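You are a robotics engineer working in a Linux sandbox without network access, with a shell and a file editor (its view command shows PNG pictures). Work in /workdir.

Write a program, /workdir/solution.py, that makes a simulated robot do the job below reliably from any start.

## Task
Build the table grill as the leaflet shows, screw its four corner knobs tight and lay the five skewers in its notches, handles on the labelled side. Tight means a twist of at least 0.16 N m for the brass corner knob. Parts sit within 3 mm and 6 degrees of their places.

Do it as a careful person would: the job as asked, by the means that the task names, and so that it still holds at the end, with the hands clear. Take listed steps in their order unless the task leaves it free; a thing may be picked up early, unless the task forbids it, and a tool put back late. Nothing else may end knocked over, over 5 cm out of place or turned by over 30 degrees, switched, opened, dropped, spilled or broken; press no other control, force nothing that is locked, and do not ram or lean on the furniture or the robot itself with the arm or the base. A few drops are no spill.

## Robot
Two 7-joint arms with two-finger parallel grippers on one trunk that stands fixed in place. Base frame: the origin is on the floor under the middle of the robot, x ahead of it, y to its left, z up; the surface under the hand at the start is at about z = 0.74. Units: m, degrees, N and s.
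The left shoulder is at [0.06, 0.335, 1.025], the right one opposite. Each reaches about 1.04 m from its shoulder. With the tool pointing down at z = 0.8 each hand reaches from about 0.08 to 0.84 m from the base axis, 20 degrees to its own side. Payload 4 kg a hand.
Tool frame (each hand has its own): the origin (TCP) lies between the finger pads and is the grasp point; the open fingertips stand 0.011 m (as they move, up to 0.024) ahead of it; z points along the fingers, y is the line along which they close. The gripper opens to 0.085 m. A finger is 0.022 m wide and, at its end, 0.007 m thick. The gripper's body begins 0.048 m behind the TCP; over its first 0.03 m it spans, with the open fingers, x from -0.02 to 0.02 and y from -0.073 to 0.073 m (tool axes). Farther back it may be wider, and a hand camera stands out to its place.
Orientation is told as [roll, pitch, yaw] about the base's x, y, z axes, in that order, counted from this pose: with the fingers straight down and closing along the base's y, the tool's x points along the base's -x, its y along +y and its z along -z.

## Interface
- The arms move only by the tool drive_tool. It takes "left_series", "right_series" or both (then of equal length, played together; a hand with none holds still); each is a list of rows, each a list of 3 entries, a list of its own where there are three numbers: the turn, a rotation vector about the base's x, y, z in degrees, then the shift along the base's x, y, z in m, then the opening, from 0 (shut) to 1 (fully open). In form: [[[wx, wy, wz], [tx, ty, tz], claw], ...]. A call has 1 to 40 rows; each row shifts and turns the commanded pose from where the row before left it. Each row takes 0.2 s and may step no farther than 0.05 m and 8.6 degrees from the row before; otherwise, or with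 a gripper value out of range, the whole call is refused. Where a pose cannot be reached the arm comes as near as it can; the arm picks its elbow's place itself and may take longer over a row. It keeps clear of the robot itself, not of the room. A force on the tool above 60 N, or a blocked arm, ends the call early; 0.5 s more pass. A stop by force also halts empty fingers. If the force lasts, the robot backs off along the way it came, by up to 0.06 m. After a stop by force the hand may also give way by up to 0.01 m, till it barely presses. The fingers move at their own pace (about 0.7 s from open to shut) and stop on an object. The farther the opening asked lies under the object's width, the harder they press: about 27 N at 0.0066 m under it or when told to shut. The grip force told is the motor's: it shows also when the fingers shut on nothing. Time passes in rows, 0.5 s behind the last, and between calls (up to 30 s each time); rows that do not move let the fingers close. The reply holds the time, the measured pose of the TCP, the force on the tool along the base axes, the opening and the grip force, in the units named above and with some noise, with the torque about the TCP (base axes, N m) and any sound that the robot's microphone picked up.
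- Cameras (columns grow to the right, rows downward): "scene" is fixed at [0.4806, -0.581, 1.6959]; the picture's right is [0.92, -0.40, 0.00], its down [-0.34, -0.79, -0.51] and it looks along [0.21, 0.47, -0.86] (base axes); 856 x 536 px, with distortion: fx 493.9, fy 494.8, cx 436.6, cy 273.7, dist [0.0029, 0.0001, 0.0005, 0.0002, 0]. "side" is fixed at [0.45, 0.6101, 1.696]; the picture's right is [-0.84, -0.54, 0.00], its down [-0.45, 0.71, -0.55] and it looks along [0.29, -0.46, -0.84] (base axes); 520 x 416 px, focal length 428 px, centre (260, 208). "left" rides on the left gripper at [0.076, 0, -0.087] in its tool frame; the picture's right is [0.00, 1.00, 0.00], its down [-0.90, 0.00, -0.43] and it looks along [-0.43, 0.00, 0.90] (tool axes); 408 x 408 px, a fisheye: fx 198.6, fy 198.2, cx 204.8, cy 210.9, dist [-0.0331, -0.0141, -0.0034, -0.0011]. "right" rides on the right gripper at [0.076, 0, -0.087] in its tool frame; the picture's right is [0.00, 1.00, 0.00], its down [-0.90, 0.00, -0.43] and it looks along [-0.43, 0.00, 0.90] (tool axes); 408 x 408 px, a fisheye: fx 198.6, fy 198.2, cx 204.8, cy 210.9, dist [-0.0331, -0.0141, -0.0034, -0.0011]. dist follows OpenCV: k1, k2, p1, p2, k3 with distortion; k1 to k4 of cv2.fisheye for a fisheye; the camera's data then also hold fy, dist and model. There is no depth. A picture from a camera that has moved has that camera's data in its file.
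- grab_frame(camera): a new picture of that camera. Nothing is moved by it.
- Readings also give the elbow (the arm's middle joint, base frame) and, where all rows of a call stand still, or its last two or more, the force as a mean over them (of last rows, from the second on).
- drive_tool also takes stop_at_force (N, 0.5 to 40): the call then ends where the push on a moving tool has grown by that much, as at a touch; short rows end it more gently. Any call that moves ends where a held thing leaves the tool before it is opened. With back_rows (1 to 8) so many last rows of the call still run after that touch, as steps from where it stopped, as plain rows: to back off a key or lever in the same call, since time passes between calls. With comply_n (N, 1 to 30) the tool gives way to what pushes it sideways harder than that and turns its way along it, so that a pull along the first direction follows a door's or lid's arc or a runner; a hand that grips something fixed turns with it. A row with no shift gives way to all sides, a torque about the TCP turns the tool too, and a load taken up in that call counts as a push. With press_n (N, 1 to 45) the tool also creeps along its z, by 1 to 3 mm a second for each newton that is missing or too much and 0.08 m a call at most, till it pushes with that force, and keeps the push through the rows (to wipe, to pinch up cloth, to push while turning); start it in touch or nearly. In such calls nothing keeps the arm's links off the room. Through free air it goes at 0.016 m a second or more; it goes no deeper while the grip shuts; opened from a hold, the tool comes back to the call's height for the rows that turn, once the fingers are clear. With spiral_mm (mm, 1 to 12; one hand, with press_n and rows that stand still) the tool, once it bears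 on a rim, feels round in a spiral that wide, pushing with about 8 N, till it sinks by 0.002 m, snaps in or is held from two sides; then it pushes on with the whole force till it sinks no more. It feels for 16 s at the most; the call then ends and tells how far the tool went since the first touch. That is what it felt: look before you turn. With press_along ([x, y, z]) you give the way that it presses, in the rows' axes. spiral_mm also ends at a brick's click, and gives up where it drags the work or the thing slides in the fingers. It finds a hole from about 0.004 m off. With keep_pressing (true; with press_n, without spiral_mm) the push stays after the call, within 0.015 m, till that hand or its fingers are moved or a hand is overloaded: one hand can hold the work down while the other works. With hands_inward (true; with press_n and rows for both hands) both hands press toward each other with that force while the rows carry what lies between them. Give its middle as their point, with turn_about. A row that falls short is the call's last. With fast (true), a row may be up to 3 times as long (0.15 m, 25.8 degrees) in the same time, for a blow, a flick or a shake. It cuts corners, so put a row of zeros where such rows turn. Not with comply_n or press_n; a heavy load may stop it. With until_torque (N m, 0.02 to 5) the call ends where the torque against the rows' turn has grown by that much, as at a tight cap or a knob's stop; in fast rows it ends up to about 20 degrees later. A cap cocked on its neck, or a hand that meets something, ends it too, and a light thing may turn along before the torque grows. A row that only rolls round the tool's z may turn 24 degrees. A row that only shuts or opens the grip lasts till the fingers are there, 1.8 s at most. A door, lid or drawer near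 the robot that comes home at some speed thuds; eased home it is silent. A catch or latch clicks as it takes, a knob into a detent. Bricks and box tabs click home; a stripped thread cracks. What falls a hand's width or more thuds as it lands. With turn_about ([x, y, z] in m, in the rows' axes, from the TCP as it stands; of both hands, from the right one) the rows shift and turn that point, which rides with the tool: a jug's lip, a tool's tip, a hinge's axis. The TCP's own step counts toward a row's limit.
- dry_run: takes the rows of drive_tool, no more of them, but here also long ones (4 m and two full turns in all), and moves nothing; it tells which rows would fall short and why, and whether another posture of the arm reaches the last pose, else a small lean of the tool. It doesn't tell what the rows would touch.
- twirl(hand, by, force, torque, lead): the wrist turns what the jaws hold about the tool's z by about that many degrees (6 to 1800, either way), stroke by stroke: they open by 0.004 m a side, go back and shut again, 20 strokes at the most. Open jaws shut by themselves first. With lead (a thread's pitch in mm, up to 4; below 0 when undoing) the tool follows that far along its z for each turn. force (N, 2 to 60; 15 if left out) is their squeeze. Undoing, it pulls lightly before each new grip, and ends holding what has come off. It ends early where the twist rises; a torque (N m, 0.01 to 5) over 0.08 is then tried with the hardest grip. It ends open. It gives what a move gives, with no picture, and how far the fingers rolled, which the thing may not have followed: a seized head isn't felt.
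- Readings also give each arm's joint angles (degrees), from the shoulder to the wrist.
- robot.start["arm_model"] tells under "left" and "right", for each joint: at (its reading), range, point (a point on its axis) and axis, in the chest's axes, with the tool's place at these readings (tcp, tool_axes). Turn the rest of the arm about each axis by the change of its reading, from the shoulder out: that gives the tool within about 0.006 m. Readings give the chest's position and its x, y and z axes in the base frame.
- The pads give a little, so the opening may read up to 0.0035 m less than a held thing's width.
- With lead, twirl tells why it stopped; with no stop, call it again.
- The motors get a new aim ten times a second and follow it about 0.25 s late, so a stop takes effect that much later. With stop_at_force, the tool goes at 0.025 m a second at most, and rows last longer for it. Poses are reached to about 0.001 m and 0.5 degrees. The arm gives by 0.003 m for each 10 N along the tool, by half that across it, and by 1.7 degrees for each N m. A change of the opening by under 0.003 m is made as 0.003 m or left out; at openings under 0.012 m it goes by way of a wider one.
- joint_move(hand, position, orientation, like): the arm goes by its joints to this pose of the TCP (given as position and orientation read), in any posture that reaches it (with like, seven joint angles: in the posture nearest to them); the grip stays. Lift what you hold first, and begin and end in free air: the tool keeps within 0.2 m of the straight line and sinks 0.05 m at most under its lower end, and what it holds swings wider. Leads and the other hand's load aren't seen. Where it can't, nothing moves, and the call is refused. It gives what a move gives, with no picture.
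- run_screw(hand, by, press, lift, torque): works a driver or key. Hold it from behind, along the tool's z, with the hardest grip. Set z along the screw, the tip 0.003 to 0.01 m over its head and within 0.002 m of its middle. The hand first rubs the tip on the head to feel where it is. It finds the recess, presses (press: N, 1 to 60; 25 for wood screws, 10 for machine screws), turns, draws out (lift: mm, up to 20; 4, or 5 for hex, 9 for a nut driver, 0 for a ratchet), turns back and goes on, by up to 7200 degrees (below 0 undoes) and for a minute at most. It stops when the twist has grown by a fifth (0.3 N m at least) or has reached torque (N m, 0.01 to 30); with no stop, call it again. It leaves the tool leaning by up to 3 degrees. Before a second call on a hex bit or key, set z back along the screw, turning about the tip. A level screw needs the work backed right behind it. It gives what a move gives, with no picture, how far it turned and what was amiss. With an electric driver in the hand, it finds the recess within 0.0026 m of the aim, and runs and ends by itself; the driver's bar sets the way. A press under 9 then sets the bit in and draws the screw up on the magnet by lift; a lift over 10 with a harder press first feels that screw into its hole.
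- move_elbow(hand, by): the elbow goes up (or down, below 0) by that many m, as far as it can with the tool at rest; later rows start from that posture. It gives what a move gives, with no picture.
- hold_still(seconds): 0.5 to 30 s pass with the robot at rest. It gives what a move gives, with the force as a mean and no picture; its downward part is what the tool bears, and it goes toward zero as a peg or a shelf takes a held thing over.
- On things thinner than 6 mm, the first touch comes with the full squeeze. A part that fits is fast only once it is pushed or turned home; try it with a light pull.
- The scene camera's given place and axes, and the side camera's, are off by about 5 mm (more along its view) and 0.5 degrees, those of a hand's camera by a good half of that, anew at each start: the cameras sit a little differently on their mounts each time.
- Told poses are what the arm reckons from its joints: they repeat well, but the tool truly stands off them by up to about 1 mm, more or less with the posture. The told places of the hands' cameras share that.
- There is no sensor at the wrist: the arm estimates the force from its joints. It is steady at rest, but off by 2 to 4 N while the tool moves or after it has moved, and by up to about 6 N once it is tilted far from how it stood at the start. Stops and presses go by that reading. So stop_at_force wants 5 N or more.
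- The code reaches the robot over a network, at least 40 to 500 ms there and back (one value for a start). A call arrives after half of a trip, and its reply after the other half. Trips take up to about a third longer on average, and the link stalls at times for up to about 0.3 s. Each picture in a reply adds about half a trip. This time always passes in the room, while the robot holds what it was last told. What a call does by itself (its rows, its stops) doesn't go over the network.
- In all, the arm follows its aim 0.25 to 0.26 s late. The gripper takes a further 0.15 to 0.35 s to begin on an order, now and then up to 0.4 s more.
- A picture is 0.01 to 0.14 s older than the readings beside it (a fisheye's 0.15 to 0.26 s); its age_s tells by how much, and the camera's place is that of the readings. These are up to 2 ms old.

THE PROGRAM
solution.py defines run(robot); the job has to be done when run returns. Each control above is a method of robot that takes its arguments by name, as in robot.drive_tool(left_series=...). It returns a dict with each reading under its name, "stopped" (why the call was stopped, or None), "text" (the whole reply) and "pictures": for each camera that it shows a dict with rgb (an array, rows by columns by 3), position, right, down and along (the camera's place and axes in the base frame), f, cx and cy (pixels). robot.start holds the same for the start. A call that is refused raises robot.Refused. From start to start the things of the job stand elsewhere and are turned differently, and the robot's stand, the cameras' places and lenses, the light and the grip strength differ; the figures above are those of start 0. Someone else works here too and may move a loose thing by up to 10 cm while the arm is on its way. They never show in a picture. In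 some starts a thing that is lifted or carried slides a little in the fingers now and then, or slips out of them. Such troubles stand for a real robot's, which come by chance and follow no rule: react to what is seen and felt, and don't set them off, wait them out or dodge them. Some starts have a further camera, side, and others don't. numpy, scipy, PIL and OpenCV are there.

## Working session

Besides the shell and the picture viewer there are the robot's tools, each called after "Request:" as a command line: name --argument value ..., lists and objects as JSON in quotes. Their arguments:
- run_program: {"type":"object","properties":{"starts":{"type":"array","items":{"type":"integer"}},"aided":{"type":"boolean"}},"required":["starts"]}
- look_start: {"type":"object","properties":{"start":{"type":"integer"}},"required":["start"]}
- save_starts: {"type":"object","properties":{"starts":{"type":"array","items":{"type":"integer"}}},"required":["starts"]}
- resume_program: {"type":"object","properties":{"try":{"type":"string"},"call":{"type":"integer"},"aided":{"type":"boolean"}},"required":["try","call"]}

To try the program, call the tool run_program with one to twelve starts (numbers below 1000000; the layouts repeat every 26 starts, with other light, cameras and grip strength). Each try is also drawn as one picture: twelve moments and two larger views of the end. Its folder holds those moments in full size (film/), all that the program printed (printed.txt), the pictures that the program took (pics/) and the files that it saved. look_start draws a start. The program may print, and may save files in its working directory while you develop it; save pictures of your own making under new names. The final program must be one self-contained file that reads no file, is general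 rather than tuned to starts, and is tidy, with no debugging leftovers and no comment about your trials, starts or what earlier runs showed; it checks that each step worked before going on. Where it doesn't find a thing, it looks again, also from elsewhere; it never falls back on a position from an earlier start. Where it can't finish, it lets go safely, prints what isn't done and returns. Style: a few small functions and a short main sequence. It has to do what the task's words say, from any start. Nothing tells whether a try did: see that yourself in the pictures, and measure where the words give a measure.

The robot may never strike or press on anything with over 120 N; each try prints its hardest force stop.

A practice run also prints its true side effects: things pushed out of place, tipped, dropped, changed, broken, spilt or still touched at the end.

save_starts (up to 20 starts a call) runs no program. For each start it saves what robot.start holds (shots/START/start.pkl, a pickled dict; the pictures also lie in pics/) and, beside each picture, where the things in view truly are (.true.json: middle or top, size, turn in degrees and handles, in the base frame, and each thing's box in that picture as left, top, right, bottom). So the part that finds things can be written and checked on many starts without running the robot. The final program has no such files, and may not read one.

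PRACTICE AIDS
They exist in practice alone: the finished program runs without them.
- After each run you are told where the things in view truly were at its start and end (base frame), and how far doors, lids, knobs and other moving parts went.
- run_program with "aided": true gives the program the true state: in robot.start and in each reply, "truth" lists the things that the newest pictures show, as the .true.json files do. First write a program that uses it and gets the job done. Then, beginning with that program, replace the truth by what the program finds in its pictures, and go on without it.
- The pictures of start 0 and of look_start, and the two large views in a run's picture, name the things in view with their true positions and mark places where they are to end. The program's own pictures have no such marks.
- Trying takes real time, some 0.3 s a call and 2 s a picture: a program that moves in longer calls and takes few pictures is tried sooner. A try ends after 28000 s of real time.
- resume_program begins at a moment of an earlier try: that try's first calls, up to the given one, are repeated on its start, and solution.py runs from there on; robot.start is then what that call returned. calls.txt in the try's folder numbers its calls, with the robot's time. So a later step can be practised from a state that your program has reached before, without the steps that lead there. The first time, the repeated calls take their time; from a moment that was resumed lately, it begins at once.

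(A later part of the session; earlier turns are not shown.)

```bash
cd /workdir && cat src/g_skills.py
```

```text
# ---------------------------------------------------------------- handling the parts

def lift_clear(shop, arm):
    """Lifts the load until it is free, and draws it out sideways from under whatever overhangs it."""
    solids, heights = solids_of(shop.besides(arm.load)), np.arange(0.004, 0.12, 0.004)[:, None] * Z
    poses = arm.pose + heights
    free = (solids.clearance(poses, arm.balls[-len(arm.load.kind.hull):]) > 0.002) & np.isfinite(arm.strain(poses))
    low = poses[free.argmax()]
    for out in low + np.vstack([0 * X] + [size * turn(Z, range(0, 360, 30)) @ X for size in (0.015, 0.03, 0.06, 0.1, 0.15)]):
        way = Pose.join([Pose(np.linspace(low.p, out.p, 10), low.R), out + heights[::2]])
        if np.isfinite(arm.strain(way[:14])).all() and not solids.bar(way, arm.balls, 0.006):
            break
    else:
        out = low
    if norm(out.p - low.p) > 0: note(0, 'drawn out', (out.p - low.p) * 1000)  #dev
    arm.move(low, out, out + Z * max(0.03 + arm.pose.p[2] - low.p[2], 0.004), step=0.005)


def pick(shop, plan, views):
    arm, thing, grasp = plan.arm, plan.thing, plan.grasp
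    shop.park(shop.other(arm))
    thing.pose, arm.opening = plan.start, grasp.opening
    shop.go(arm, (thing.pose @ grasp.pick).back(0.055))
    shop.refine(thing, views + [shop.look(arm)], 0.2)
    tool = thing.pose @ grasp.pick
    if np.abs((plan.start @ grasp.pick).twist_to(tool)).max() > 16:
        raise Trouble(f"the {thing.kind.name} lies otherwise than it seemed")
    arm.settle(tool.back(0.035))
    arm.move(tool, step=0.005, stop_at_force=6)
    short = tool.twist_to(arm.pose)
    shop.misses.append(tool)
    if norm(short[:3]) > 4:
        raise Trouble(f"the fingers met something on the way to the {thing.kind.name}")
    arm.open_to(0)
    note(1, 'gap', arm.gap, 'short', short)  #dev
    if not max(0.4 * grasp.width, grasp.width - 0.005) < arm.gap < max(grasp.width + 0.004, grasp.opening - 0.012):
        raise Gone(thing)
    shop.misses.pop()
    arm.load, arm.hold = thing, grasp.hold.nudged(short * IN_PADS)
    arm.grasp, arm.plan = grasp._replace(hold=arm.hold), plan


def let_go(arm):
    arm.load.pose = arm.pose @ arm.hold.inv()
    arm.load = None
    arm.open_to(arm.grasp.width + RELEASE)
    arm.move(arm.pose.back(0.04), step=0.015)


def lower(arm, pose, force=6):
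    """Lowers the load to a pose or until it bears on something; tells how far above the pose it is then."""
    tool = pose @ arm.hold
    arm.move(tool + -0.0015 * Z, step=0.005, stop_at_force=force)
    return arm.pose.p[2] - tool.p[2]


def put_down(shop, arm, pose):
    shop.go(arm, pose @ arm.hold + 0.025 * Z)
    lower(arm, pose)
    let_go(arm)


def shake_down(arm, start, end, size):
    """Lowers the load a little while it sways and twists by up to so many millimetres, to find a narrow gap."""
    reach = norm(arm.load.kind.corners[:, :2]).max() / MM
    t = np.linspace(0, 1, 25)
    sway = size * np.minimum(1, 6 * (1 - t))[:, None] * np.c_[0.7 * sin(720 * t), sin(1440 * t), 0 * t, 0 * t, 0 * t, 0 * t]
    sway[:, 5] = np.degrees(size * sin(1080 * t) / reach) * 0.7
    path = Pose(start.p + t[:, None] * (end.p - start.p), start.R).nudged(sway) @ arm.hold
    arm.drive(arm.rows(Pose.join([arm.pose, path]), 1))


class Fitting:
    """Brings a held part into its seat, guided by the cameras."""

    def __init__(self, shop, arm, seat):
        self.shop, self.arm, self.kind, self.cameras = shop, arm, arm.load.kind, [arm]
        self.seat = self.kind.like(seat, shop.pan.pose.inv() @ arm.plan.end)

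    def above(self, height, aside=0 * X):
        return self.shop.pan.pose @ (self.seat + height * Z + aside)

    def arrive(self, aside=0 * X):
        shop, arm = self.shop, self.arm
        pose = self.above(self.kind.hover, aside)
        shop.go(arm, pose @ arm.hold)
        if self.kind.watched:
            watcher, arm.load.pose = shop.other(arm), pose
            watcher.opening = 0
            points = np.vstack([self.above(h * self.kind.hover) @ self.kind.landmarks for h in (1, 0.7)])
            shop.go_to_see(watcher, points, 4 * (1 - np.abs(SIGHTS @ arm.pose.y)), arm.load)
            self.cameras.append(watcher)

    def observe(self, scale):
        self.arm.load.pose = self.arm.pose @ self.arm.hold.inv()
        views = [self.shop.look(camera) for camera in self.cameras]
        self.shop.register(views)
        self.shop.see_load(self.arm, views, scale)
        return self.arm.load.pose

    def line_up(self, height, within, aside=0 * X, scale=0.4):
        self.arm.settle(self.above(height, aside) @ self.arm.hold)
        for _ in range(3):
            pose = self.observe(scale)
            target = self.above(height, aside)
            off = norm(pose @ self.kind.corners - target @ self.kind.corners).max()
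            note(1, 'line up', height, target.twist_to(pose))  #dev
            self.arm.settle(target @ self.arm.hold)
            if off < within:
                return

    def grate(self):
        inward = -0.012 * np.sign(self.seat.p[1]) * Y
        self.arrive(inward)
        for size in (0, 1.0, 1.8):
            self.line_up(self.kind.hover, 0.002, inward, 1)
            self.arm.settle(self.above(0.009) @ self.arm.hold)
            if size:
                shake_down(self.arm, self.above(0.007), self.above(0.003), size)
            if lower(self.arm, self.above(0)) < 0.002:
                return True
        return False

    def wall(self):
        self.arrive()
        self.line_up(self.kind.hover, 0.003, scale=1)
        for size in (0.4, 0.9, 1.5, 2.5):
            self.line_up(0.075, 0.0016)
            shake_down(self.arm, self.above(0.0715), self.above(0.066), size)
            pose = self.observe(0.4)
            feet = (self.above(0).inv() @ pose @ (self.kind.corners[:8] * (1, 1, 0)))[:, 2]
            note(1, 'feet', feet[[0, -1]] * 1000, self.above(0.066).twist_to(pose), self.arm.read('force'))  #dev
            if feet.max() < 0.0685:
                self.arm.move(self.above(0.06) @ self.arm.hold, step=0.002)
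                return any(lower(self.arm, self.above(0), 8) < play for play in (0.003, 0.003, 0.008))
        return False

    def knob(self):
        """One that bears too high is on the stud's rim, or has slid in the fingers; feeling round settles that."""
        arm = self.arm
        self.arrive()
        self.line_up(self.kind.hover, 0.002)
        if lower(arm, self.above(0)) > 0.0025:
            note(1, 'knob high', (arm.pose.p - (self.above(0) @ arm.hold).p) * 1000)  #dev
            arm.drive(arm.rows(arm.pose[None], 2), press_n=10, spiral_mm=3, press_along=[0, 0, -1])
        *aside, height = arm.pose.p - (self.above(0) @ arm.hold).p
        note(1, 'knob off', vec(*aside, height) * 1000, str(arm.state['stopped'])[30:60])  #dev
        return height > -0.004 and ("sank" in str(arm.state["stopped"]) or (np.hypot(*aside) < 0.0025 and height < 0.004))

    def skewer(self):
        self.arrive()
        self.line_up(self.kind.hover, 0.004, scale=1)
        self.line_up(0.02, 0.002)
        lower(self.arm, self.above(0.002))
        return True


FITTINGS = {GRATE: Fitting.grate, LONG_WALL: Fitting.wall, END_WALL: Fitting.wall, KNOB: Fitting.knob, SKEWER: Fitting.skewer}


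def seated(shop, thing, seat):
    """Tells whether a thing, as last seen, is in a seat, and notes it."""
    twists = (shop.pan.pose @ seat).twist_to(thing.pose @ thing.kind.same)
    misfit = np.abs(twists / thing.kind.tolerance).max(1).min()
    if misfit < 10: note(0, 'misfit', thing.kind.name, '%.2f' % misfit)  #dev
    thing.seat = seat if misfit < 1 else None
    if misfit < 1:
        thing.pose = shop.pan.pose @ seat
    return misfit < 1


def fit(shop, arm, seat):
    """Puts the part in the hand into its seat, lets go and looks whether it is in."""
    thing, shop.turned[seat] = arm.load, 0
    if not FITTINGS[thing.kind](Fitting(shop, arm, seat)):
        raise Trouble(f"the {thing.kind.name} did not go in")
    let_go(arm)
    views = [shop.look(shop.other(arm))] if thing.kind.watched else []
    views += shop.inspect(arm, thing)
    shop.register(views)
    shop.refine(thing, views, 0.3)
    seated(shop, thing, seat)


def carry(shop, things, seat, aside=False):
    """Moves one of these things into a seat, or else aside; one that turns out to be in the seat is left there."""
    plan = plan_move(shop, things, shop.pan.pose @ seat, aside)
    thing, plan.arm.opening = plan.thing, 0
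    thing.tries += 1
    views = shop.inspect(plan.arm, thing)
    if norm(thing.pose.p - shop.pan.pose @ seat.p) < 0.02:
        shop.register(views)
    shop.refine(thing, views)
    if not seated(shop, thing, seat):
        if thing.kind is KNOB and thing.pose.p[2] > TABLE + 0.1:    # on a stud, so the pan must have moved
            raise Gone(shop.pan)
        plan = plan_move(shop, [thing], shop.pan.pose @ seat, aside)
        pick(shop, plan, views)
        lift_clear(shop, plan.arm)
        if plan.final:
            return fit(shop, plan.arm, seat)
        put_down(shop, plan.arm, plan.end)
        thing.tries -= 2 - aside


def set_aside(shop, thing):
    room = plan_room(shop, thing)[1]
    if room is not shop.pan.pose:
        slide_pan(shop, room)
    carry(shop, [thing], min(shop.seats[thing.kind], key=lambda seat: norm(shop.pan.pose @ seat.p - thing.pose.p)), True)


def drag(shop, wall, arm, tool, shift):
    """Draws a fallen wall over the table with the fingertips pressed on it, and looks where it has got to."""
    note(0, 'drag', wall.kind.name, arm.name, (wall.middle * 1000).round(), (shift * 1000).round(), 'lean %.0f' % angle(tool.z, -Z))  #dev
    wall.tries += 1
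    shop.park(shop.other(arm))
    arm.opening = 0
    shop.go(arm, tool + 0.04 * Z)
    if arm.move(tool + -0.012 * Z, step=0.005, stop_at_force=6):
        rows = arm.rows(arm.pose[None], 4) + arm.rows(arm.path([arm.pose + shift], 0.004))
        arm.drive(rows, press_n=14, press_along=[0, 0, -1])
        note(1, 'dragged', ((arm.pose.p - tool.p) * 1000).round(), arm.read('force'), arm.state['stopped'])  #dev
    arm.move(arm.pose + 0.05 * Z, step=0.015)
    shop.forget(wall)
    shop.search_around(shop.lost.pop() + shift)


def slide_pan(shop, goal):
    """Slides the pan over the table with a hand on each of its near posts."""
    grips = {arm: hand_down((-0.0618, 0.127 * arm.side, 0.108), -90 * arm.side) for arm in shop.arms}
    shop.park(shop.arms[1])
    for arm, grip in grips.items():
        arm.opening = 0.04
        shop.go(arm, shop.pan.pose @ grip + 0.06 * Z)
    shop.register([shop.look(arm) for arm in shop.arms])
    for arm, grip in grips.items():
        if arm.move(shop.pan.pose @ grip, step=0.005, stop_at_force=8):
            raise Trouble("the fingers met something on the way to a post")
    for arm in shop.arms:
        arm.open_to(0)
    way = shop.pan.pose.nudged(np.linspace(0, 1, 30)[:, None] * shop.pan.pose.twist_to(goal))
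    arm.call("drive_tool", **{f"{arm.name}_series": arm.rows(way @ grip, 1) for arm, grip in grips.items()})
    left, right = (arm.pose @ grip.inv() for arm, grip in grips.items())
    shop.place_pan(levelled(left.nudged(left.twist_to(right) / 2)))
    for arm in shop.arms:
        arm.open_to(0.04)
        arm.move(arm.pose.back(0.06), step=0.015, rest=1)
    shop.register([shop.look(arm) for arm in shop.arms])


def plan_strokes(shop, knob):
    """The arm, the tool's pose on a knob's head, and how far it can roll to each side of that pose."""
    solids, options = solids_of(shop.besides(knob)), []
    lean, toward, flip = grid(range(0, 25, 2), range(0, 360, 10), (0, 180)).T
    tools = hand_down(knob.pose @ (0.013 * Z), toward + flip, lean, toward).back(tip_reach(0.024) - 0.006)
    for arm, half in itertools.product(shop.arms, (120, 84, 60, 48, 36)):
        rolls = spun(Z, np.linspace(-half, half, 9))
        cost = arm.strain(tools[:, None] @ rolls).max(1) + lean * sin(min(half, 90)) / 3 + 120 / half
        cost += min(knob.tries, 3) * shop.random.random(len(cost))
        options += [(cost[i], arm, tools[i], half, rolls) for i in np.argsort(cost)[:10] if np.isfinite(cost[i])]
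    for _, arm, tool, half, rolls in sorted(options, key=lambda option: option[0]):
        if solids.clearance(tool @ rolls + -THREAD * Z, hand_balls(KNOB_PLAY)).min() > 0:
            return arm, tool, half
    raise Trouble("no way to turn the knob")


def run_down(arm, tool, half, strokes):
    """Turns a knob by some strokes, each begun by rolling back with open fingers."""
    def roll(degrees, opening):
        return [[(0 * X).tolist(), [0, 0, 0], opening / OPEN]] + [[(degrees * tool.z).tolist(), [0, 0, 0], opening / OPEN]] * (half // 12)

    arm.settle(tool @ spun(Z, half))
    arm.opening = 0
    arm.drive((roll(-24, KNOB_PLAY) + roll(24, 0)) * strokes, fast=True)
    note(1, 'strokes', '%.4f' % arm.gap, np.round(arm.read('ft_torque'), 2).tolist(), arm.read('force'), knob_truth(arm))  #dev
    gripped = 0.02 < arm.gap < 0.029
    arm.open_to(KNOB_PLAY)
    return gripped


def take_off(shop, knob):
    """Lifts a knob off its stud, unless it has taken the thread."""
    plan = plan_move(shop, [knob], knob.pose)
    pick(shop, plan, [])
    if plan.arm.move(plan.arm.pose + 0.02 * Z, step=0.005, stop_at_force=8):
        return let_go(plan.arm)
    knob.seat = None


def tighten(shop, seat):
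    """Screws a knob down its stud by the whole length of the thread, then turns on until the twist is felt."""
    knob, full = shop.occupant(seat), 360 * THREAD / PITCH
    arm, top, half = plan_strokes(shop, knob)
    gain = 2 * half - 0.6 * angle(top.z, -Z)     # the knob lags behind leaning fingers
    note(0, 'tighten', arm.name, half, '%.0f' % angle(top.z, -Z))  #dev
    knob.tries += 1
    shop.park(shop.other(arm))
    arm.opening = KNOB_PLAY
    shop.go(arm, top @ spun(Z, half) + 0.03 * Z)
    if arm.move(top @ spun(Z, half), step=0.005, stop_at_force=6) and arm.pose.p[2] > top.p[2] + 0.004:
        raise Gone(knob)
    while (left := full + 40 - shop.turned[seat]) > 0:
        strokes = int(np.ceil(min(left, 330) / gain))
        if not run_down(arm, top + -THREAD * shop.turned[seat] / full * Z, half, strokes):
            raise Gone(knob)
        shop.turned[seat] += gain * strokes
    arm.move(top @ spun(Z, -min(half, 45)) + -THREAD * Z, rest=1)
    replies = (arm.call("twirl", hand=arm.name, by=300, force=20, torque=TIGHT, lead=PITCH / MM) for _ in range(3))
    tight = any("rose" in str(reply["stopped"]) for reply in replies)
    note(0, 'twirl', shop.turned[seat], arm.state['stopped'], arm.state.get('fingers rolled'), knob_truth(arm))  #dev
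    arm.open_to(KNOB_PLAY)
    arm.move(arm.pose + 0.04 * Z, step=0.015)
    if not tight:
        take_off(shop, knob)
        raise Trouble("the knob did not get tight")
    shop.tight.add(seat)


def install(shop, kind, seat):
    """Makes the next move toward having a part in this seat."""
    shop.started = True
    for arm in shop.arms:
        if arm.load is not None:
            return fit(shop, arm, seat) if arm.plan.final else put_back(shop, arm)
    loose = shop.loose(kind)
    in_seat = [thing for thing in loose if norm(thing.middle - shop.pan.pose @ seat @ kind.spot) < kind.hover + 0.01]
    if not loose:
        return shop.search_around(shop.pan.pose.p)
    for thing in loose:
        if hemmed_in(shop, thing) and (way := plan_drag(shop, thing)):
            return drag(shop, thing, *way)
    if not in_seat:
        shop.pan_goal = plan_slide(shop, kind, seat)
        slide = norm(shop.pan.pose.twist_to(shop.pan_goal) * (1, 1, 1, 2, 2, 2)) > 9
        for thing in itertools.chain(crowding(shop, loose), shut_in(shop, kind), blockers(shop, shop.pan_goal) if slide else ()):
            return set_aside(shop, thing)
        if slide:
            return slide_pan(shop, shop.pan_goal)
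    astray = [thing for thing in loose if 0 < thing.tries < 4]     # these may lie on the others
    carry(shop, in_seat or astray or loose, seat)


def last_look(shop):
    """Makes sure that the knobs are down and that the skewers still lie in their notches."""
    shop.checked = True
    for arm in shop.arms:
        things = [thing for thing in shop.grill if thing.kind in (KNOB, SKEWER) and thing.seat.p[1] * arm.side >= 0]
        shop.park(shop.other(arm))
        arm.opening = 0
        views = shop.views_of(arm, np.vstack([thing.pose @ thing.kind.landmarks[::4] for thing in things]), 3)
        shop.register(views)
        for thing in things:
            seat = thing.seat
            thing.pose += -THREAD * Z * (thing.kind is KNOB)
            shop.refine(thing, views, 0.3)
            if thing.pose.p[2] > (shop.pan.pose @ seat).p[2] - THREAD / 2:
                shop.tight.discard(seat)
            seated(shop, thing, seat)


def put_back(shop, arm):
    """Puts the load down on the table, if it can be put there as it is held."""
    thing = arm.load
    held, rests = np.array([grasp is arm.plan.grasp for grasp in thing.kind.grasps]), itertools.islice(free_rests(shop, thing), 60)
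    options = [efforts(arm, thing.kind, rest, solids_of(shop.besides(thing)), False, held) for rest in rests]
    cost, poses = min(options, key=lambda option: option[0].min())
    if np.isfinite(cost.min()):
        put_down(shop, arm, poses[held.argmax()])


def recover(shop):
    """After a trouble: gets the hands clear and empty, and looks for what has gone astray."""
    for arm in shop.arms:
        if arm.load is not None:
            lift_clear(shop, arm)
            put_back(shop, arm)
        elif shop.obstacles(arm).gaps(arm.pose, arm.balls).min(initial=1) < 0.02 or arm.gap > 0.001 and arm.opening == 0:
            arm.open_to(min(max(arm.opening, arm.gap + RELEASE * (arm.gap > 0.001)), OPEN))
            arm.move(arm.pose.back(0.04), step=0.015)
    while shop.lost:
        shop.search_around(shop.lost.pop())


def undone(shop):
    """The steps that are left, by name and in their order."""
    steps = {} if shop.oriented else {"finding the parts": shop.get_bearings}
    for kind in PARTS:
        for number, seat in enumerate(shop.seats[kind], 1):
            if shop.occupant(seat) is None:
                steps[f"fitting {kind.name} {number}"] = functools.partial(install, shop, kind, seat)
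            if kind is KNOB and seat not in shop.tight:
                steps[f"tightening knob {number}"] = functools.partial(tighten, shop, seat)
    if not shop.checked:
        steps["the last look"] = functools.partial(last_look, shop)
    return steps


def withdraw(shop):
    """Puts back what is still held and takes the hands away."""
    for arm in shop.arms:
        with contextlib.suppress(Trouble):
            if arm.load is not None:
                put_down(shop, arm, arm.plan.start)
            shop.park(arm)


def run(robot):
    shop, tries, troubled = Shop(robot), collections.Counter(), False
    start_notes(shop)  #dev
    while steps := undone(shop):
        name = next(iter(steps))
        tries[name] += 1
        if tries[name] > 24:
            break
        try:
            recover(shop) if troubled else steps[name]()
            troubled = False
        except (Trouble, ValueError, LookupError) as trouble:
            if not isinstance(trouble, Trouble): note(0, __import__('traceback').format_exc())  #dev
            print(f"While {name}: {trouble}.")
            troubled = True
            if isinstance(trouble, Gone):
                shop.forget(trouble.args[0])
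    withdraw(shop)
    print(f"Not done: {', '.join(steps)}." if steps else "The grill is built, its knobs are tight and the skewers lie in it.")
```

```bash
cd /workdir && cat src/f_plan.py src/e_shop.py
```

```text
# ---------------------------------------------------------------- planning

Plan = collections.namedtuple("Plan", "cost thing arm grasp start end final")
EASY = 7         # the effort up to which no other way is looked for
HOPELESS = 30    # the effort that stands for not yet knowing how to go on


def efforts(arm, kind, pose, solids, picking, allowed=True, lift=0.03):
    """For each grasp, the least effort of taking a part from a pose or bringing it there, and the like pose that has it."""
    poses = pose @ kind.same
    tools = poses[:, None] @ (kind.picks if picking else kind.holds)
    cost = np.where(allowed, np.maximum(arm.strain(tools), arm.strain(tools + lift * Z)), np.inf)
    for i, g in np.argwhere(np.isfinite(cost)):
        grasp = kind.grasps[g]
        gaps = solids.gaps(tools[i, g], hand_balls(grasp.opening if picking else grasp.width + RELEASE))
        cost[i, g] += 4 * np.exp(-gaps / 0.003).sum() + grasp.cost / 2 if gaps.min(initial=1) > 0 else np.inf
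    return cost.min(0), poses[cost.argmin(0)]


def fewest(costs, count=12):
    return np.isfinite(costs) & (costs <= np.sort(costs)[:count].max())


def free_rests(shop, thing):
    """Poses in which a thing could be put down, clear of the others and well clear of where the pan is or will be."""
    kind, clutter = thing.kind, shop.clutter(thing)
    pans = Solids.join([PAN.solids.at(pose) for pose in (shop.pan.pose, shop.pan_home, shop.pan_goal)])
    for _ in range(10000):
        pose = shop.bench.pose @ kind.rest(shop.random)
        if clutter.gaps(pose, kind.hull).min(initial=1) > 0.015 and pans.gaps(pose, kind.hull).min(initial=1) > 0.06:
            yield pose


class Moves:
    """The ways of getting a thing to a goal; the more often it has failed, the more the choice is left to chance."""

    def __init__(self, shop, thing, goal):
        self.shop, self.thing, self.solids = shop, thing, solids_of(shop.besides(thing))
        kind, self.take = thing.kind, {}
        self.bring = {arm: efforts(arm, kind, goal, self.solids, False, kind.firm, kind.hover) for arm in shop.arms}
        for arm in shop.arms:
            cost, poses = efforts(arm, kind, thing.pose, self.solids, True)
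            tools = poses @ kind.picks
            cost += sum(4 * (norm(tools.p - miss.p) < 0.008) * (angle(tools.z, miss.z) < 14) for miss in shop.misses)
            self.take[arm] = cost + np.clip(thing.tries - 1, 0, 4) * shop.random.random(len(cost)), poses
        self.ease = min(cost.min() for cost, _ in self.take.values())
        self.direct = min((self.plan(arm, self.bring[arm], True) for arm in shop.arms), key=lambda plan: plan.cost)

    def plan(self, arm, bringing, final, extra=0):
        total = self.take[arm][0] + bringing[0] + extra
        g = total.argmin()
        return Plan(total[g], self.thing, arm, self.thing.kind.grasps[g], self.take[arm][1][g], bringing[1][g], final)

    def by_rest(self, best):
        """The best plan that puts it down where it is easier to take on from, if that is better than a given one."""
        shop, kind = self.shop, self.thing.kind
        enough = 40 + 120 // len(kind.same)
        useful = {arm: np.where(fewest(cost, 24), cost, np.inf) for arm, (cost, _) in self.bring.items()}
        if kind.fallen(self.thing.pose):     # any hold on its top edge is a step ahead
            useful = {arm: np.where(kind.firm, np.minimum(cost, HOPELESS - EASY), np.inf) for arm, (cost, _) in self.bring.items()}
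        for count, rest in enumerate(free_rests(shop, self.thing) if np.isfinite(self.ease) else ()):
            if count > enough * (1 if best.cost < HOPELESS else 6):
                break
            onward = min((efforts(arm, kind, rest, self.solids, True, cost < np.inf)[0] + cost).min() for arm, cost in useful.items())
            onward = 2 + min(onward, HOPELESS + angle(rest.z, Z) / 10)
            for arm in shop.arms if onward + self.ease < best.cost else ():
                bringing = efforts(arm, kind, rest, self.solids, False, fewest(self.take[arm][0], 24))
                best = min(best, self.plan(arm, bringing, False, onward), key=lambda plan: plan.cost)
        return best


def plan_move(shop, things, goal, aside=False):
    """The easiest move of one of these things to a goal, or else aside to where it can be taken there from."""
    moves = min((Moves(shop, thing, goal) for thing in things), key=lambda moves: min(
        moves.direct.cost, EASY + 3 + moves.ease) + moves.thing.tries + 8 * norm(moves.thing.middle - shop.pan.pose.p))
    best = moves.direct._replace(cost=np.inf) if aside else moves.direct
    if best.cost > EASY:
        best = moves.by_rest(best)
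    if not np.isfinite(best.cost):
        moves.thing.tries += 1
        raise OutOfReach(moves.thing)
    note(0, 'plan', best.thing.kind.name, best.arm.name, '%.1f' % best.cost, best.final, (best.thing.middle * 1000).round(), 'lean %.0f slant %.0f' % (angle(best.grasp.hold.z, -Z), angle(best.grasp.pick.z, best.grasp.hold.z)), '' if best.final else (best.end.p * 1000).round())  #dev
    return best


def solids_with_pan_at(shop, pose, *left_out):
    grill = solids_of(shop.grill).at(pose @ shop.pan.pose.inv())
    return Solids.join([grill, solids_of(shop.besides(*shop.grill, *left_out))])


def least_effort(shop, thing, solids, allowed=True):
    """Of taking a thing."""
    return min(efforts(arm, thing.kind, thing.pose, solids, True, allowed)[0].min() for arm in shop.arms)


def plan_room(shop, thing):
    """The effort of taking a thing, and where the pan is for that; it may give way while its posts are free."""
    options = [(least_effort(shop, thing, solids_of(shop.besides(thing))), shop.pan.pose)]
    for size, way in itertools.product((0.015, 0.03), (X, -X, Y, -Y)) if options[0][0] > 2 * EASY and len(shop.grill) < 6 else ():
        pose = shop.pan.pose + size * way
        if not blockers(shop, pose):
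            options.append((EASY + least_effort(shop, thing, solids_with_pan_at(shop, pose, thing)), pose))
    return min(options, key=lambda option: option[0])


def shut_in(shop, kind):
    """The parts whose turn comes after this kind's and that can be taken now, but hardly once the grill has grown."""
    for index in range(max(PARTS.index(kind) + 1, PARTS.index(END_WALL)), len(PARTS)):
        built = [Thing(PAN, shop.pan_home)] + [Thing(k, shop.pan_home @ seat) for k in PARTS[:index + 1] for seat in shop.seats[k]]
        for thing in shop.loose(PARTS[index]):
            if thing.tries < 3 and solids_of(built).gaps(thing.pose, thing.kind.hull).min(initial=1) < 0.1:
                left = [other for other in shop.besides(thing, *shop.grill) if other.kind not in PARTS[:index]]
                then = least_effort(shop, thing, solids_of(left + built), thing.kind.firm)
                note(2, 'shut in?', thing.kind.name, '%.1f' % then)  #dev
                if then > EASY and then > plan_room(shop, thing)[0] + 2:
                    yield thing


def crowding(shop, things):
    """The loose parts close by these things, if none of these can be taken as it is."""
    if all(np.isinf(least_effort(shop, thing, solids_of(shop.besides(thing)))) for thing in things):
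        for other in shop.besides(*things, *shop.grill):
            if other.kind in PARTS and other.tries < 3 and solids_of(things).gaps(other.pose, other.kind.hull).min(initial=1) < 0.04:
                yield other


def hemmed_in(shop, thing):
    """Whether it has fallen over, lies low and close by something else, and offers no good hold; now and then it is let be."""
    kind, pose = thing.kind, thing.pose
    if thing.tries % 3 == 0 or not kind.fallen(pose) or (pose @ kind.corners)[:, 2].min() > TABLE + 0.024:
        return False
    no_hold = thing.tries > 3 or np.isinf(least_effort(shop, thing, solids_of(shop.besides(thing)), kind.firm))
    return no_hold and shop.clutter(thing).gaps(pose, kind.hull).min(initial=1) < 0.02


def plan_drag(shop, wall):
    """The arm, the pose of its shut fingertips on a fallen wall, and the shift that gives the wall more room, if there is one."""
    hull, clutter, options = wall.kind.hull, shop.clutter(wall), []
    for size, way in itertools.product((0.025, 0.045, 0.07, 0.1), turn(Z, range(0, 360, 15)) @ X):
        poses, (x, y, _) = wall.pose + np.linspace(0 * X, size * way, 8), shop.bench.pose.inv() @ (wall.middle + size * way)
        room = min(clutter.gaps(poses[-1], hull).min(initial=1), 0.03)
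        if room > 0.012 and x > -0.2 and abs(y) < 0.57 and not clutter.bar(poses, hull, 0.004):
            options.append((size / 5 - room, size * way))
    facing, lean, toward = grid(range(0, 360, 30), (0, 12, 24), range(0, 360, 45)).T
    tools = hand_down(wall.pose @ (0.022 * Z), facing, lean, toward).back(tip_reach(0))
    solids = Solids.join([solids_of(shop.besides(wall)), wall.solids[1:]])
    for _, shift in sorted(options, key=lambda option: option[0])[:8]:
        costs = {arm: np.maximum(arm.strain(tools + 0.04 * Z), arm.strain(tools + shift)) + lean / 8 for arm in shop.arms}
        arm = min(costs, key=lambda arm: costs[arm].min())
        for i in np.argsort(costs[arm])[:40]:
            way = tools[i] + 0.008 * Z
            if costs[arm][i] < np.inf and min(solids.clearance([way], hand_balls(0)), clutter.clearance([way + shift], hand_balls(0))) > 0.002:
                return arm, tools[i], shift


def blockers(shop, goal):
    """The things that the pan would meet if it were slid to a goal."""
    start = shop.pan.pose
    way, low = start.nudged(np.c_[np.linspace(0, 1, 6)] * start.twist_to(goal)), PAN.hull[PAN.hull[:, 2] < 0.08]
    return [thing for thing in shop.besides(*shop.grill) if thing.solids.bar(way, low, 0.006)]


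def plan_slide(shop, kind, seat):
    """Where the pan has to be for a seat to be within easy reach; for the smaller parts, that is where it stood."""
    if kind not in (GRATE, LONG_WALL):
        return shop.pan_home if kind is END_WALL and len(shop.grill) < 6 else shop.pan.pose

    def effort(twist):
        goal = shop.pan.pose.nudged(twist)
        in_the_way = blockers(shop, goal) if any(twist) else []
        if any(thing.kind not in PARTS or thing.kind is LONG_WALL for thing in in_the_way):
            return np.inf
        solids = solids_with_pan_at(shop, goal, *in_the_way, *shop.loose(kind))
        least = min(efforts(arm, kind, goal @ seat, solids, False, kind.firm, kind.hover)[0].min() for arm in shop.arms)
        return least + norm(twist[:3]) / 40 + abs(twist[5]) / 12 + 3 * len(in_the_way)

    twists = sorted(grid((0, -15, -30, -60, -90), [0], [0], [0], [0], range(-20, 21, 5)), key=norm)
    best = twists[0] if effort(twists[0]) < 5 else min(twists, key=effort)
    if any(best): note(0, 'slide', best, effort(best))  #dev
    return shop.pan.pose.nudged(best)


# ---------------------------------------------------------------- keeping track of the table

def all_vantages():
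    """Tool poses from which the camera sees the origin, the directions it then looks in, and what each costs."""
    rows = grid((0.18, 0.23, 0.29), range(0, 360, 30), (35, 52, 70), range(0, 360, 30), range(4))
    distance, bearing, dip, spin, aim = rows.T
    sight = turn(Z, bearing) @ turn(Y, 90 + dip)
    offsets = turn([(-14, 0, 0), (-14, 28, 0), (-14, -28, 0), (-35, 0, 0)])[aim.astype(int)]
    tools = Pose(-distance[:, None] * sight[..., 2], sight @ turn(Z, spin) @ offsets) @ MOUNT.inv()
    return tools, sight[..., 2], 8 * distance + 0.25 * (aim > 0) + (angle(tools.z, -Z) / 65) ** 4


VANTAGES, SIGHTS, VANTAGE_COSTS = all_vantages()
# Camera places and facings for the left hand; the right one mirrors them.
SURVEYS = (((0.56, 0.52, 30), (0.80, 0.46, 10), (0.78, 0.20, -15), (0.54, 0.16, -30), (0.52, 0.36, -100)),
           ((0.50, 0.62, -40), (0.72, 0.60, -90), (0.82, 0.32, 70), (0.68, 0.30, 120), (0.62, 0.02, 60), (0.50, 0.22, 20)))
PAN_VIEWS = ((-125, 25, -90), (-70, 35, -80), (-20, 25, -20), (20, 40, 30), (65, 22, 10))


class Shop:
    """The robot and what it knows of the things on the table."""

    def __init__(self, robot):
        state = dict(robot.start)
        self.arms = [Arm(robot, state, name) for name in ("left", "right")]
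        self.things, self.pan, self.bench = [], None, None
        self.pan_home, self.pan_goal = None, None
        self.seats = {kind: kind.seats for kind in PARTS}
        self.lost = []       # where things were last seen that are to be looked for
        self.misses = []     # tool poses at which the fingers failed to get hold of something
        self.former_tries = collections.Counter()
        self.turned, self.tight = collections.Counter(), set()     # by the knobs' seats
        self.oriented = self.started = self.checked = False
        self.random = np.random.default_rng(1)

    def other(self, arm):
        return self.arms[arm is self.arms[0]]

    def besides(self, *things):
        return [thing for thing in self.things if thing not in things]

    @property
    def grill(self):
        return [thing for thing in self.things if thing is self.pan or thing.seat is not None]

    def loose(self, kind):
        return [thing for thing in self.things if thing.kind is kind and thing.seat is None]

    def occupant(self, seat):
        return next((thing for thing in self.things if thing.seat is seat), None)

    def forget(self, thing):
        """Notes that a thing has to be looked for."""
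        if thing is self.pan:
            self.oriented = False
        elif thing in self.things:
            self.things.remove(thing)
            self.lost.append(thing.middle)
            self.former_tries[thing.kind] = thing.tries

    def clutter(self, thing):
        """All that stands on the table besides a thing."""
        return Solids.join([solids_of(self.besides(self.bench, thing)), self.bench.solids[1:]])

    def obstacles(self, arm):
        return Solids.join([solids_of(self.besides(arm.load)), Solids.of_balls(self.other(arm).body + (0, 0, 0, 0.02))])

    def go(self, arm, target):
        arm.travel(target, self.obstacles(arm))

    def park(self, arm):
        if norm(arm.pose.p - arm.home.p) > 0.02:
            self.go(arm, arm.home)

    def look(self, arm):
        picture = arm.call("grab_frame", camera=arm.name)["pictures"][arm.name]
        keep_picture(self, arm, picture)  #dev
        return View(picture, arm, self.other(arm).body)

    def look_from(self, arm, tool):
        self.go(arm, arm.eased(tool))
        return self.look(arm)

    def go_to_see(self, arm, points, taste, subject=None):
        """Takes the camera to the best free place to see these points from; taste is a cost for each line of sight."""
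        tools, now = VANTAGES + points.mean(0), arm.pose
        cost = VANTAGE_COSTS + arm.strain(tools) + taste + norm(tools.p - now.p) + angle(tools.z, now.z) / 150
        cost += np.abs(arm.posture(tools)[3] - arm.posture(now)[3]) / 200 + 0.2 * self.random.random(len(cost))
        cost += 4 * (angle((tools @ MOUNT).inv() @ points, Z) > 52).mean(1)
        obstacles, fingers, options = self.obstacles(arm), Solids.of_balls(finger_balls(arm.opening)), []
        screens = Solids.join([solids_of(self.besides(subject)), Solids.of_balls(self.other(arm).body)])
        for i in np.argsort(cost)[:800]:
            if not np.isfinite(cost[i]) or sum(option[0] < cost[i] for option in options) >= 3:
                break
            if obstacles.gaps(tools[i], arm.balls).min(initial=1) > 0.03:
                hidden = screens.hide(points, (tools[i] @ MOUNT).p) | fingers.hide(tools[i].inv() @ points, MOUNT.p)
                options.append((cost[i] + 4 * hidden.mean(), i))
        for _, i in sorted(options)[:4]:
            with contextlib.suppress(NoWay):
                return self.go(arm, tools[i])
        raise Trouble(f"no place for the {arm.name} camera")

    def views_of(self, arm, points, count=2, subject=None):
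        """Pictures of some points from directions that differ well."""
        views = []
        for _ in range(count):
            taste = sum(3 * np.exp(-(angle(SIGHTS, points.mean(0) - view.camera.p) / 45) ** 2) for view in views)
            self.go_to_see(arm, points, taste, subject)
            views.append(self.look(arm))
        return views

    def survey(self, stations):
        views = []
        for arm in self.arms:
            self.park(self.other(arm))
            arm.opening = 0
            for x, y, facing in stations:
                tool = hand_down(0 * X, arm.side * facing, 25, arm.side * np.clip(facing, -40, 40))
                views.append(self.look_from(arm, tool + (vec(x, arm.side * y, 1.06) - (tool @ MOUNT).p)))
            if arm.white is None:
                arm.white = table_colour([view for view in views if view.arm is arm])
        return views

    def pan_views(self, arm):
        self.park(self.other(arm))
        views = []
        for facing, lean, toward in PAN_VIEWS:
            tool = hand_down(0 * X, arm.side * facing, lean, arm.side * toward)
            tool += self.pan.pose.p + 0.05 * Z - tool @ MOUNT @ vec(0, -0.035, 0.248)
            views.append(self.look_from(arm, tool + Z * max(TABLE + 0.175 - tool.p[2], 0)))
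        return views

    def find_pan(self):
        """Finds the pan, and by it the cameras' seats on their mounts; gives the views that it has taken."""
        views = []
        for stations in SURVEYS:
            views += self.survey(stations)
            if found := discover(PAN, views, [], level_grid(Pose(TABLE * Z), (0.45, 1), (-0.4, 0.4)), 1):
                break
        else:
            raise Trouble("the pan is not to be seen")
        if self.pan is None:
            self.things, self.pan = found, found[0]
        self.place_pan(found[0].pose)
        poses, others = {}, solids_of(self.besides(self.pan))
        for arm in self.arms[::-1]:
            views += self.pan_views(arm)
            poses[arm] = calibrate(arm, self.pan.pose, [view for view in views if view.arm is arm], others)
        self.place_pan(levelled(Pose(*(np.mean([getattr(p, part) for p in poses.values()], axis=0) for part in "pR"))))
        for arm, pose in poses.items():
            arm.bias = arm.bias + self.pan.pose.p - pose.p
        return views

    def find_grill(self):
        """Finds the pan again after it has been moved, by the colours of the parts that are in it."""
        views, others, pose = self.survey(SURVEYS[0]), self.besides(*self.grill), self.pan.pose
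        parts = [(Evidence(thing.kind, views, others), thing.seat) for thing in self.grill if thing.kind in (GRATE, LONG_WALL, END_WALL)]
        for step, count in ((16, 8), (6, 3), (2, 3)):
            shifts = step * np.arange(-count, count + 1)
            poses = pose.nudged(grid(shifts, shifts, [0], [0], [0], step * np.linspace(-2, 2, 7)))
            pose = poses[sum(evidence.scores(poses @ seat) for evidence, seat in parts).argmax()]
        self.place_pan(pose)
        self.register(self.look_around(pose.p, 3))
        return views

    def get_bearings(self):
        views = self.find_grill() if len(self.grill) > 1 else self.find_pan()
        if self.bench is None:
            self.pan_home = self.pan_goal = self.pan.pose
            self.read_label(views)
            self.find_furniture(views)
        self.find_parts(views)
        if any(self.missing(kind) for kind in PARTS):
            self.find_parts(views + self.survey(SURVEYS[1]))
        self.oriented = True

    def read_label(self, views):
        """Turns the skewers' seats round if the pan's near side does not bear the label."""
        contrasts = label_contrasts(self.pan.pose, views) or label_contrasts(self.pan.pose, self.look_around(self.pan.pose.p, 4))
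        note(0, 'label', np.round(contrasts, 1))  #dev
        if max(contrasts, default=2) < 1.2:
            self.seats[SKEWER] = [spun(Z, 180) @ seat for seat in SKEWER.seats[::-1]]

    def find_furniture(self, views):
        seeds = Pose(self.pan.pose.p + grid(np.arange(-0.12, 0.13, 0.012), np.arange(-0.12, 0.13, 0.012), [0]))
        self.bench = Thing(BENCH, Evidence(BENCH, views, self.things).climb(seeds))
        places = self.bench.pose @ grid(np.arange(0.13, 0.3, 0.015), np.arange(-0.2, 0.21, 0.015), [0])
        seeds = Pose.join([Pose(places, turn(Z, yaw)) @ LEAFLET.upright for yaw in (-8, 0, 8)])
        leaflet = Evidence(LEAFLET, views, self.things).focus(places.mean(0) + 0.1 * Z, 8).climb(seeds)
        self.things += [self.bench, Thing(LEAFLET, leaflet)]

    def missing(self, kind):
        return len(kind.seats) - sum(thing.kind is kind for thing in self.things)

    def find_parts(self, views, places=None):
        for kind in PARTS:
            if self.missing(kind):
                homes = [self.bench.pose @ home for home in kind.homes if places is None]
                homes += [self.pan.pose @ seat for seat in self.seats[kind] if self.occupant(seat) is None and self.started]
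                area = level_grid(self.bench.pose, (-0.24, 0.4), (-0.61, 0.61)) if places is None else places
                found = discover(kind, views, self.things, area, self.missing(kind), homes, self.former_tries[kind] > 0)
                for thing in found:
                    thing.tries = self.former_tries[kind]
                    self.things.append(thing)
                    judge(self, thing, 'found')  #dev

    def look_around(self, point, count):
        arm, centre = self.arms[int(point[1] < 0)], vec(*point[:2], TABLE)
        self.park(self.other(arm))
        arm.opening = 0
        return self.views_of(arm, centre + grid((-0.04, 0.04), (-0.04, 0.04), [0.05]), count)

    def search_around(self, point):
        """Looks for missing parts near a point, then all over the table, then round the grill, then from elsewhere."""
        views = self.look_around(point, 3)
        self.find_parts(views, level_grid(Pose((*point[:2], TABLE)), (-0.15, 0.15), (-0.15, 0.15), 0.004))
        corners = self.pan.pose @ grid((-0.09, 0.09), (-0.13, 0.13), [0])
        for more in (lambda: self.survey(SURVEYS[0]), lambda: [view for at in corners for view in self.look_around(at, 2)],
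                     lambda: self.survey(SURVEYS[1])):
            if any(self.missing(kind) for kind in PARTS):
                views += more()
                self.find_parts(views)

    def refine(self, thing, views, scale=0.5):
        """Fits a thing to fresh views, the last of which too has to bear it out."""
        kind, others = thing.kind, self.besides(thing)
        evidence = Evidence(kind, views, others)
        seats = [(pose, -0.03) for pose in (self.pan.pose @ seat for seat in self.seats[kind]) if norm(pose.p - thing.pose.p) < 0.012]
        pose = evidence.sharpened(thing.pose, thing.tries > 1, scale, seats)
        merit, latest = evidence.merit(pose), Evidence(kind, views[-1:], others).merit(pose, 0.4)
        if min(merit - 0.05, latest + 0.2 * len(seats)) < LIKELY:
            note(0, 'gone', thing.kind.name, '%.2f %.2f' % (merit, latest), (thing.pose @ kind.spot * 1000).round())  #dev
            raise Gone(thing)
        afloat = evidence.solids.distances(pose @ kind.edges[:, 0]).min()
        thing.pose = kind.like(pose, thing.pose) + -afloat * (0 < afloat < 0.006) * Z
        judge(self, thing, 'refined %.2f %.2f' % (merit, latest))  #dev

    def inspect(self, arm, thing):
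        self.park(self.other(arm))
        return self.views_of(arm, thing.pose @ thing.kind.landmarks, 2, thing)

    def place_pan(self, pose):
        step = pose @ self.pan.pose.inv()
        for thing in self.grill:
            thing.pose = step @ thing.pose

    def grill_share(self, pose, views):
        """How well the pictures bear out the edges of the pan and of the walls in it, with the pan at a pose."""
        step, frame = pose @ self.pan.pose.inv(), [thing for thing in self.grill if thing.kind in (PAN, LONG_WALL, END_WALL)]
        return np.mean([edge_share(thing.kind, step @ thing.pose, views, solids_of(self.besides(thing)).at(step)) for thing in frame])

    def register(self, views):
        """Follows the pan, and sets each view right by where it shows the pan; once the walls hide much of it, they help."""
        walls = [(thing, solids_of(self.besides(thing))) for thing in self.grill if thing.kind in (LONG_WALL, END_WALL)]
        fit = functools.partial(fit_edges, PAN, solids=solids_of(self.besides(self.pan)), fitted=walls if len(walls) == 4 else ())
        near, far = (levelled(fit(self.pan.pose, views, spread=vec(mm, mm, 0.1, 0.02, 0.02, 0.4 * mm))) for mm in (1.5, 7))
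        pushed = norm(far.p - near.p) > 0.002 and self.grill_share(far, views) > self.grill_share(near, views) + 0.08
        self.place_pan(far if pushed else near)
        for view in views:
            seen = fit(self.pan.pose, [view], spread=vec(0.4, 0.4, 0.4, 0.05, 0.05, 0.1), wobble=0 * WOBBLE)
            view.correction = self.pan.pose @ seen.inv()
        share = self.grill_share(self.pan.pose, views)
        judge(self, self.pan, 'pan %.2f%s' % (share, ' pushed' * int(pushed)), 2)  #dev
        if share < (0.4 if len(self.grill) < 4 else 0.2):
            raise Gone(self.pan)

    def see_load(self, arm, views, scale=1.0):
        """Finds how the part sits between the fingers, which leave it free only to slide along their pads."""
        thing, kind, hold, tool = arm.load, arm.load.kind, arm.grasp.hold, views[0].correction @ arm.pose
        evidence = Evidence(kind, views, [other for other in self.besides(thing) if other.kind.colour == kind.colour])
        evidence.solids = solids_of(self.besides(thing))
        pose = evidence.refit(tool @ hold.inv(), scale * kind.slide, tool_frame(hold.p, -Z, hold.y), 0.2 * WOBBLE)
        slid = hold.twist_to(pose.inv() @ tool)
        thing.pose, arm.hold = pose, pose.inv() @ arm.pose
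        arm.grasp = arm.grasp._replace(hold=hold.nudged(slid * IN_PADS))
        note(1, 'slid', slid, '%.2f' % evidence.merit(pose))  #dev
        judge(self, thing, 'held')  #dev
```

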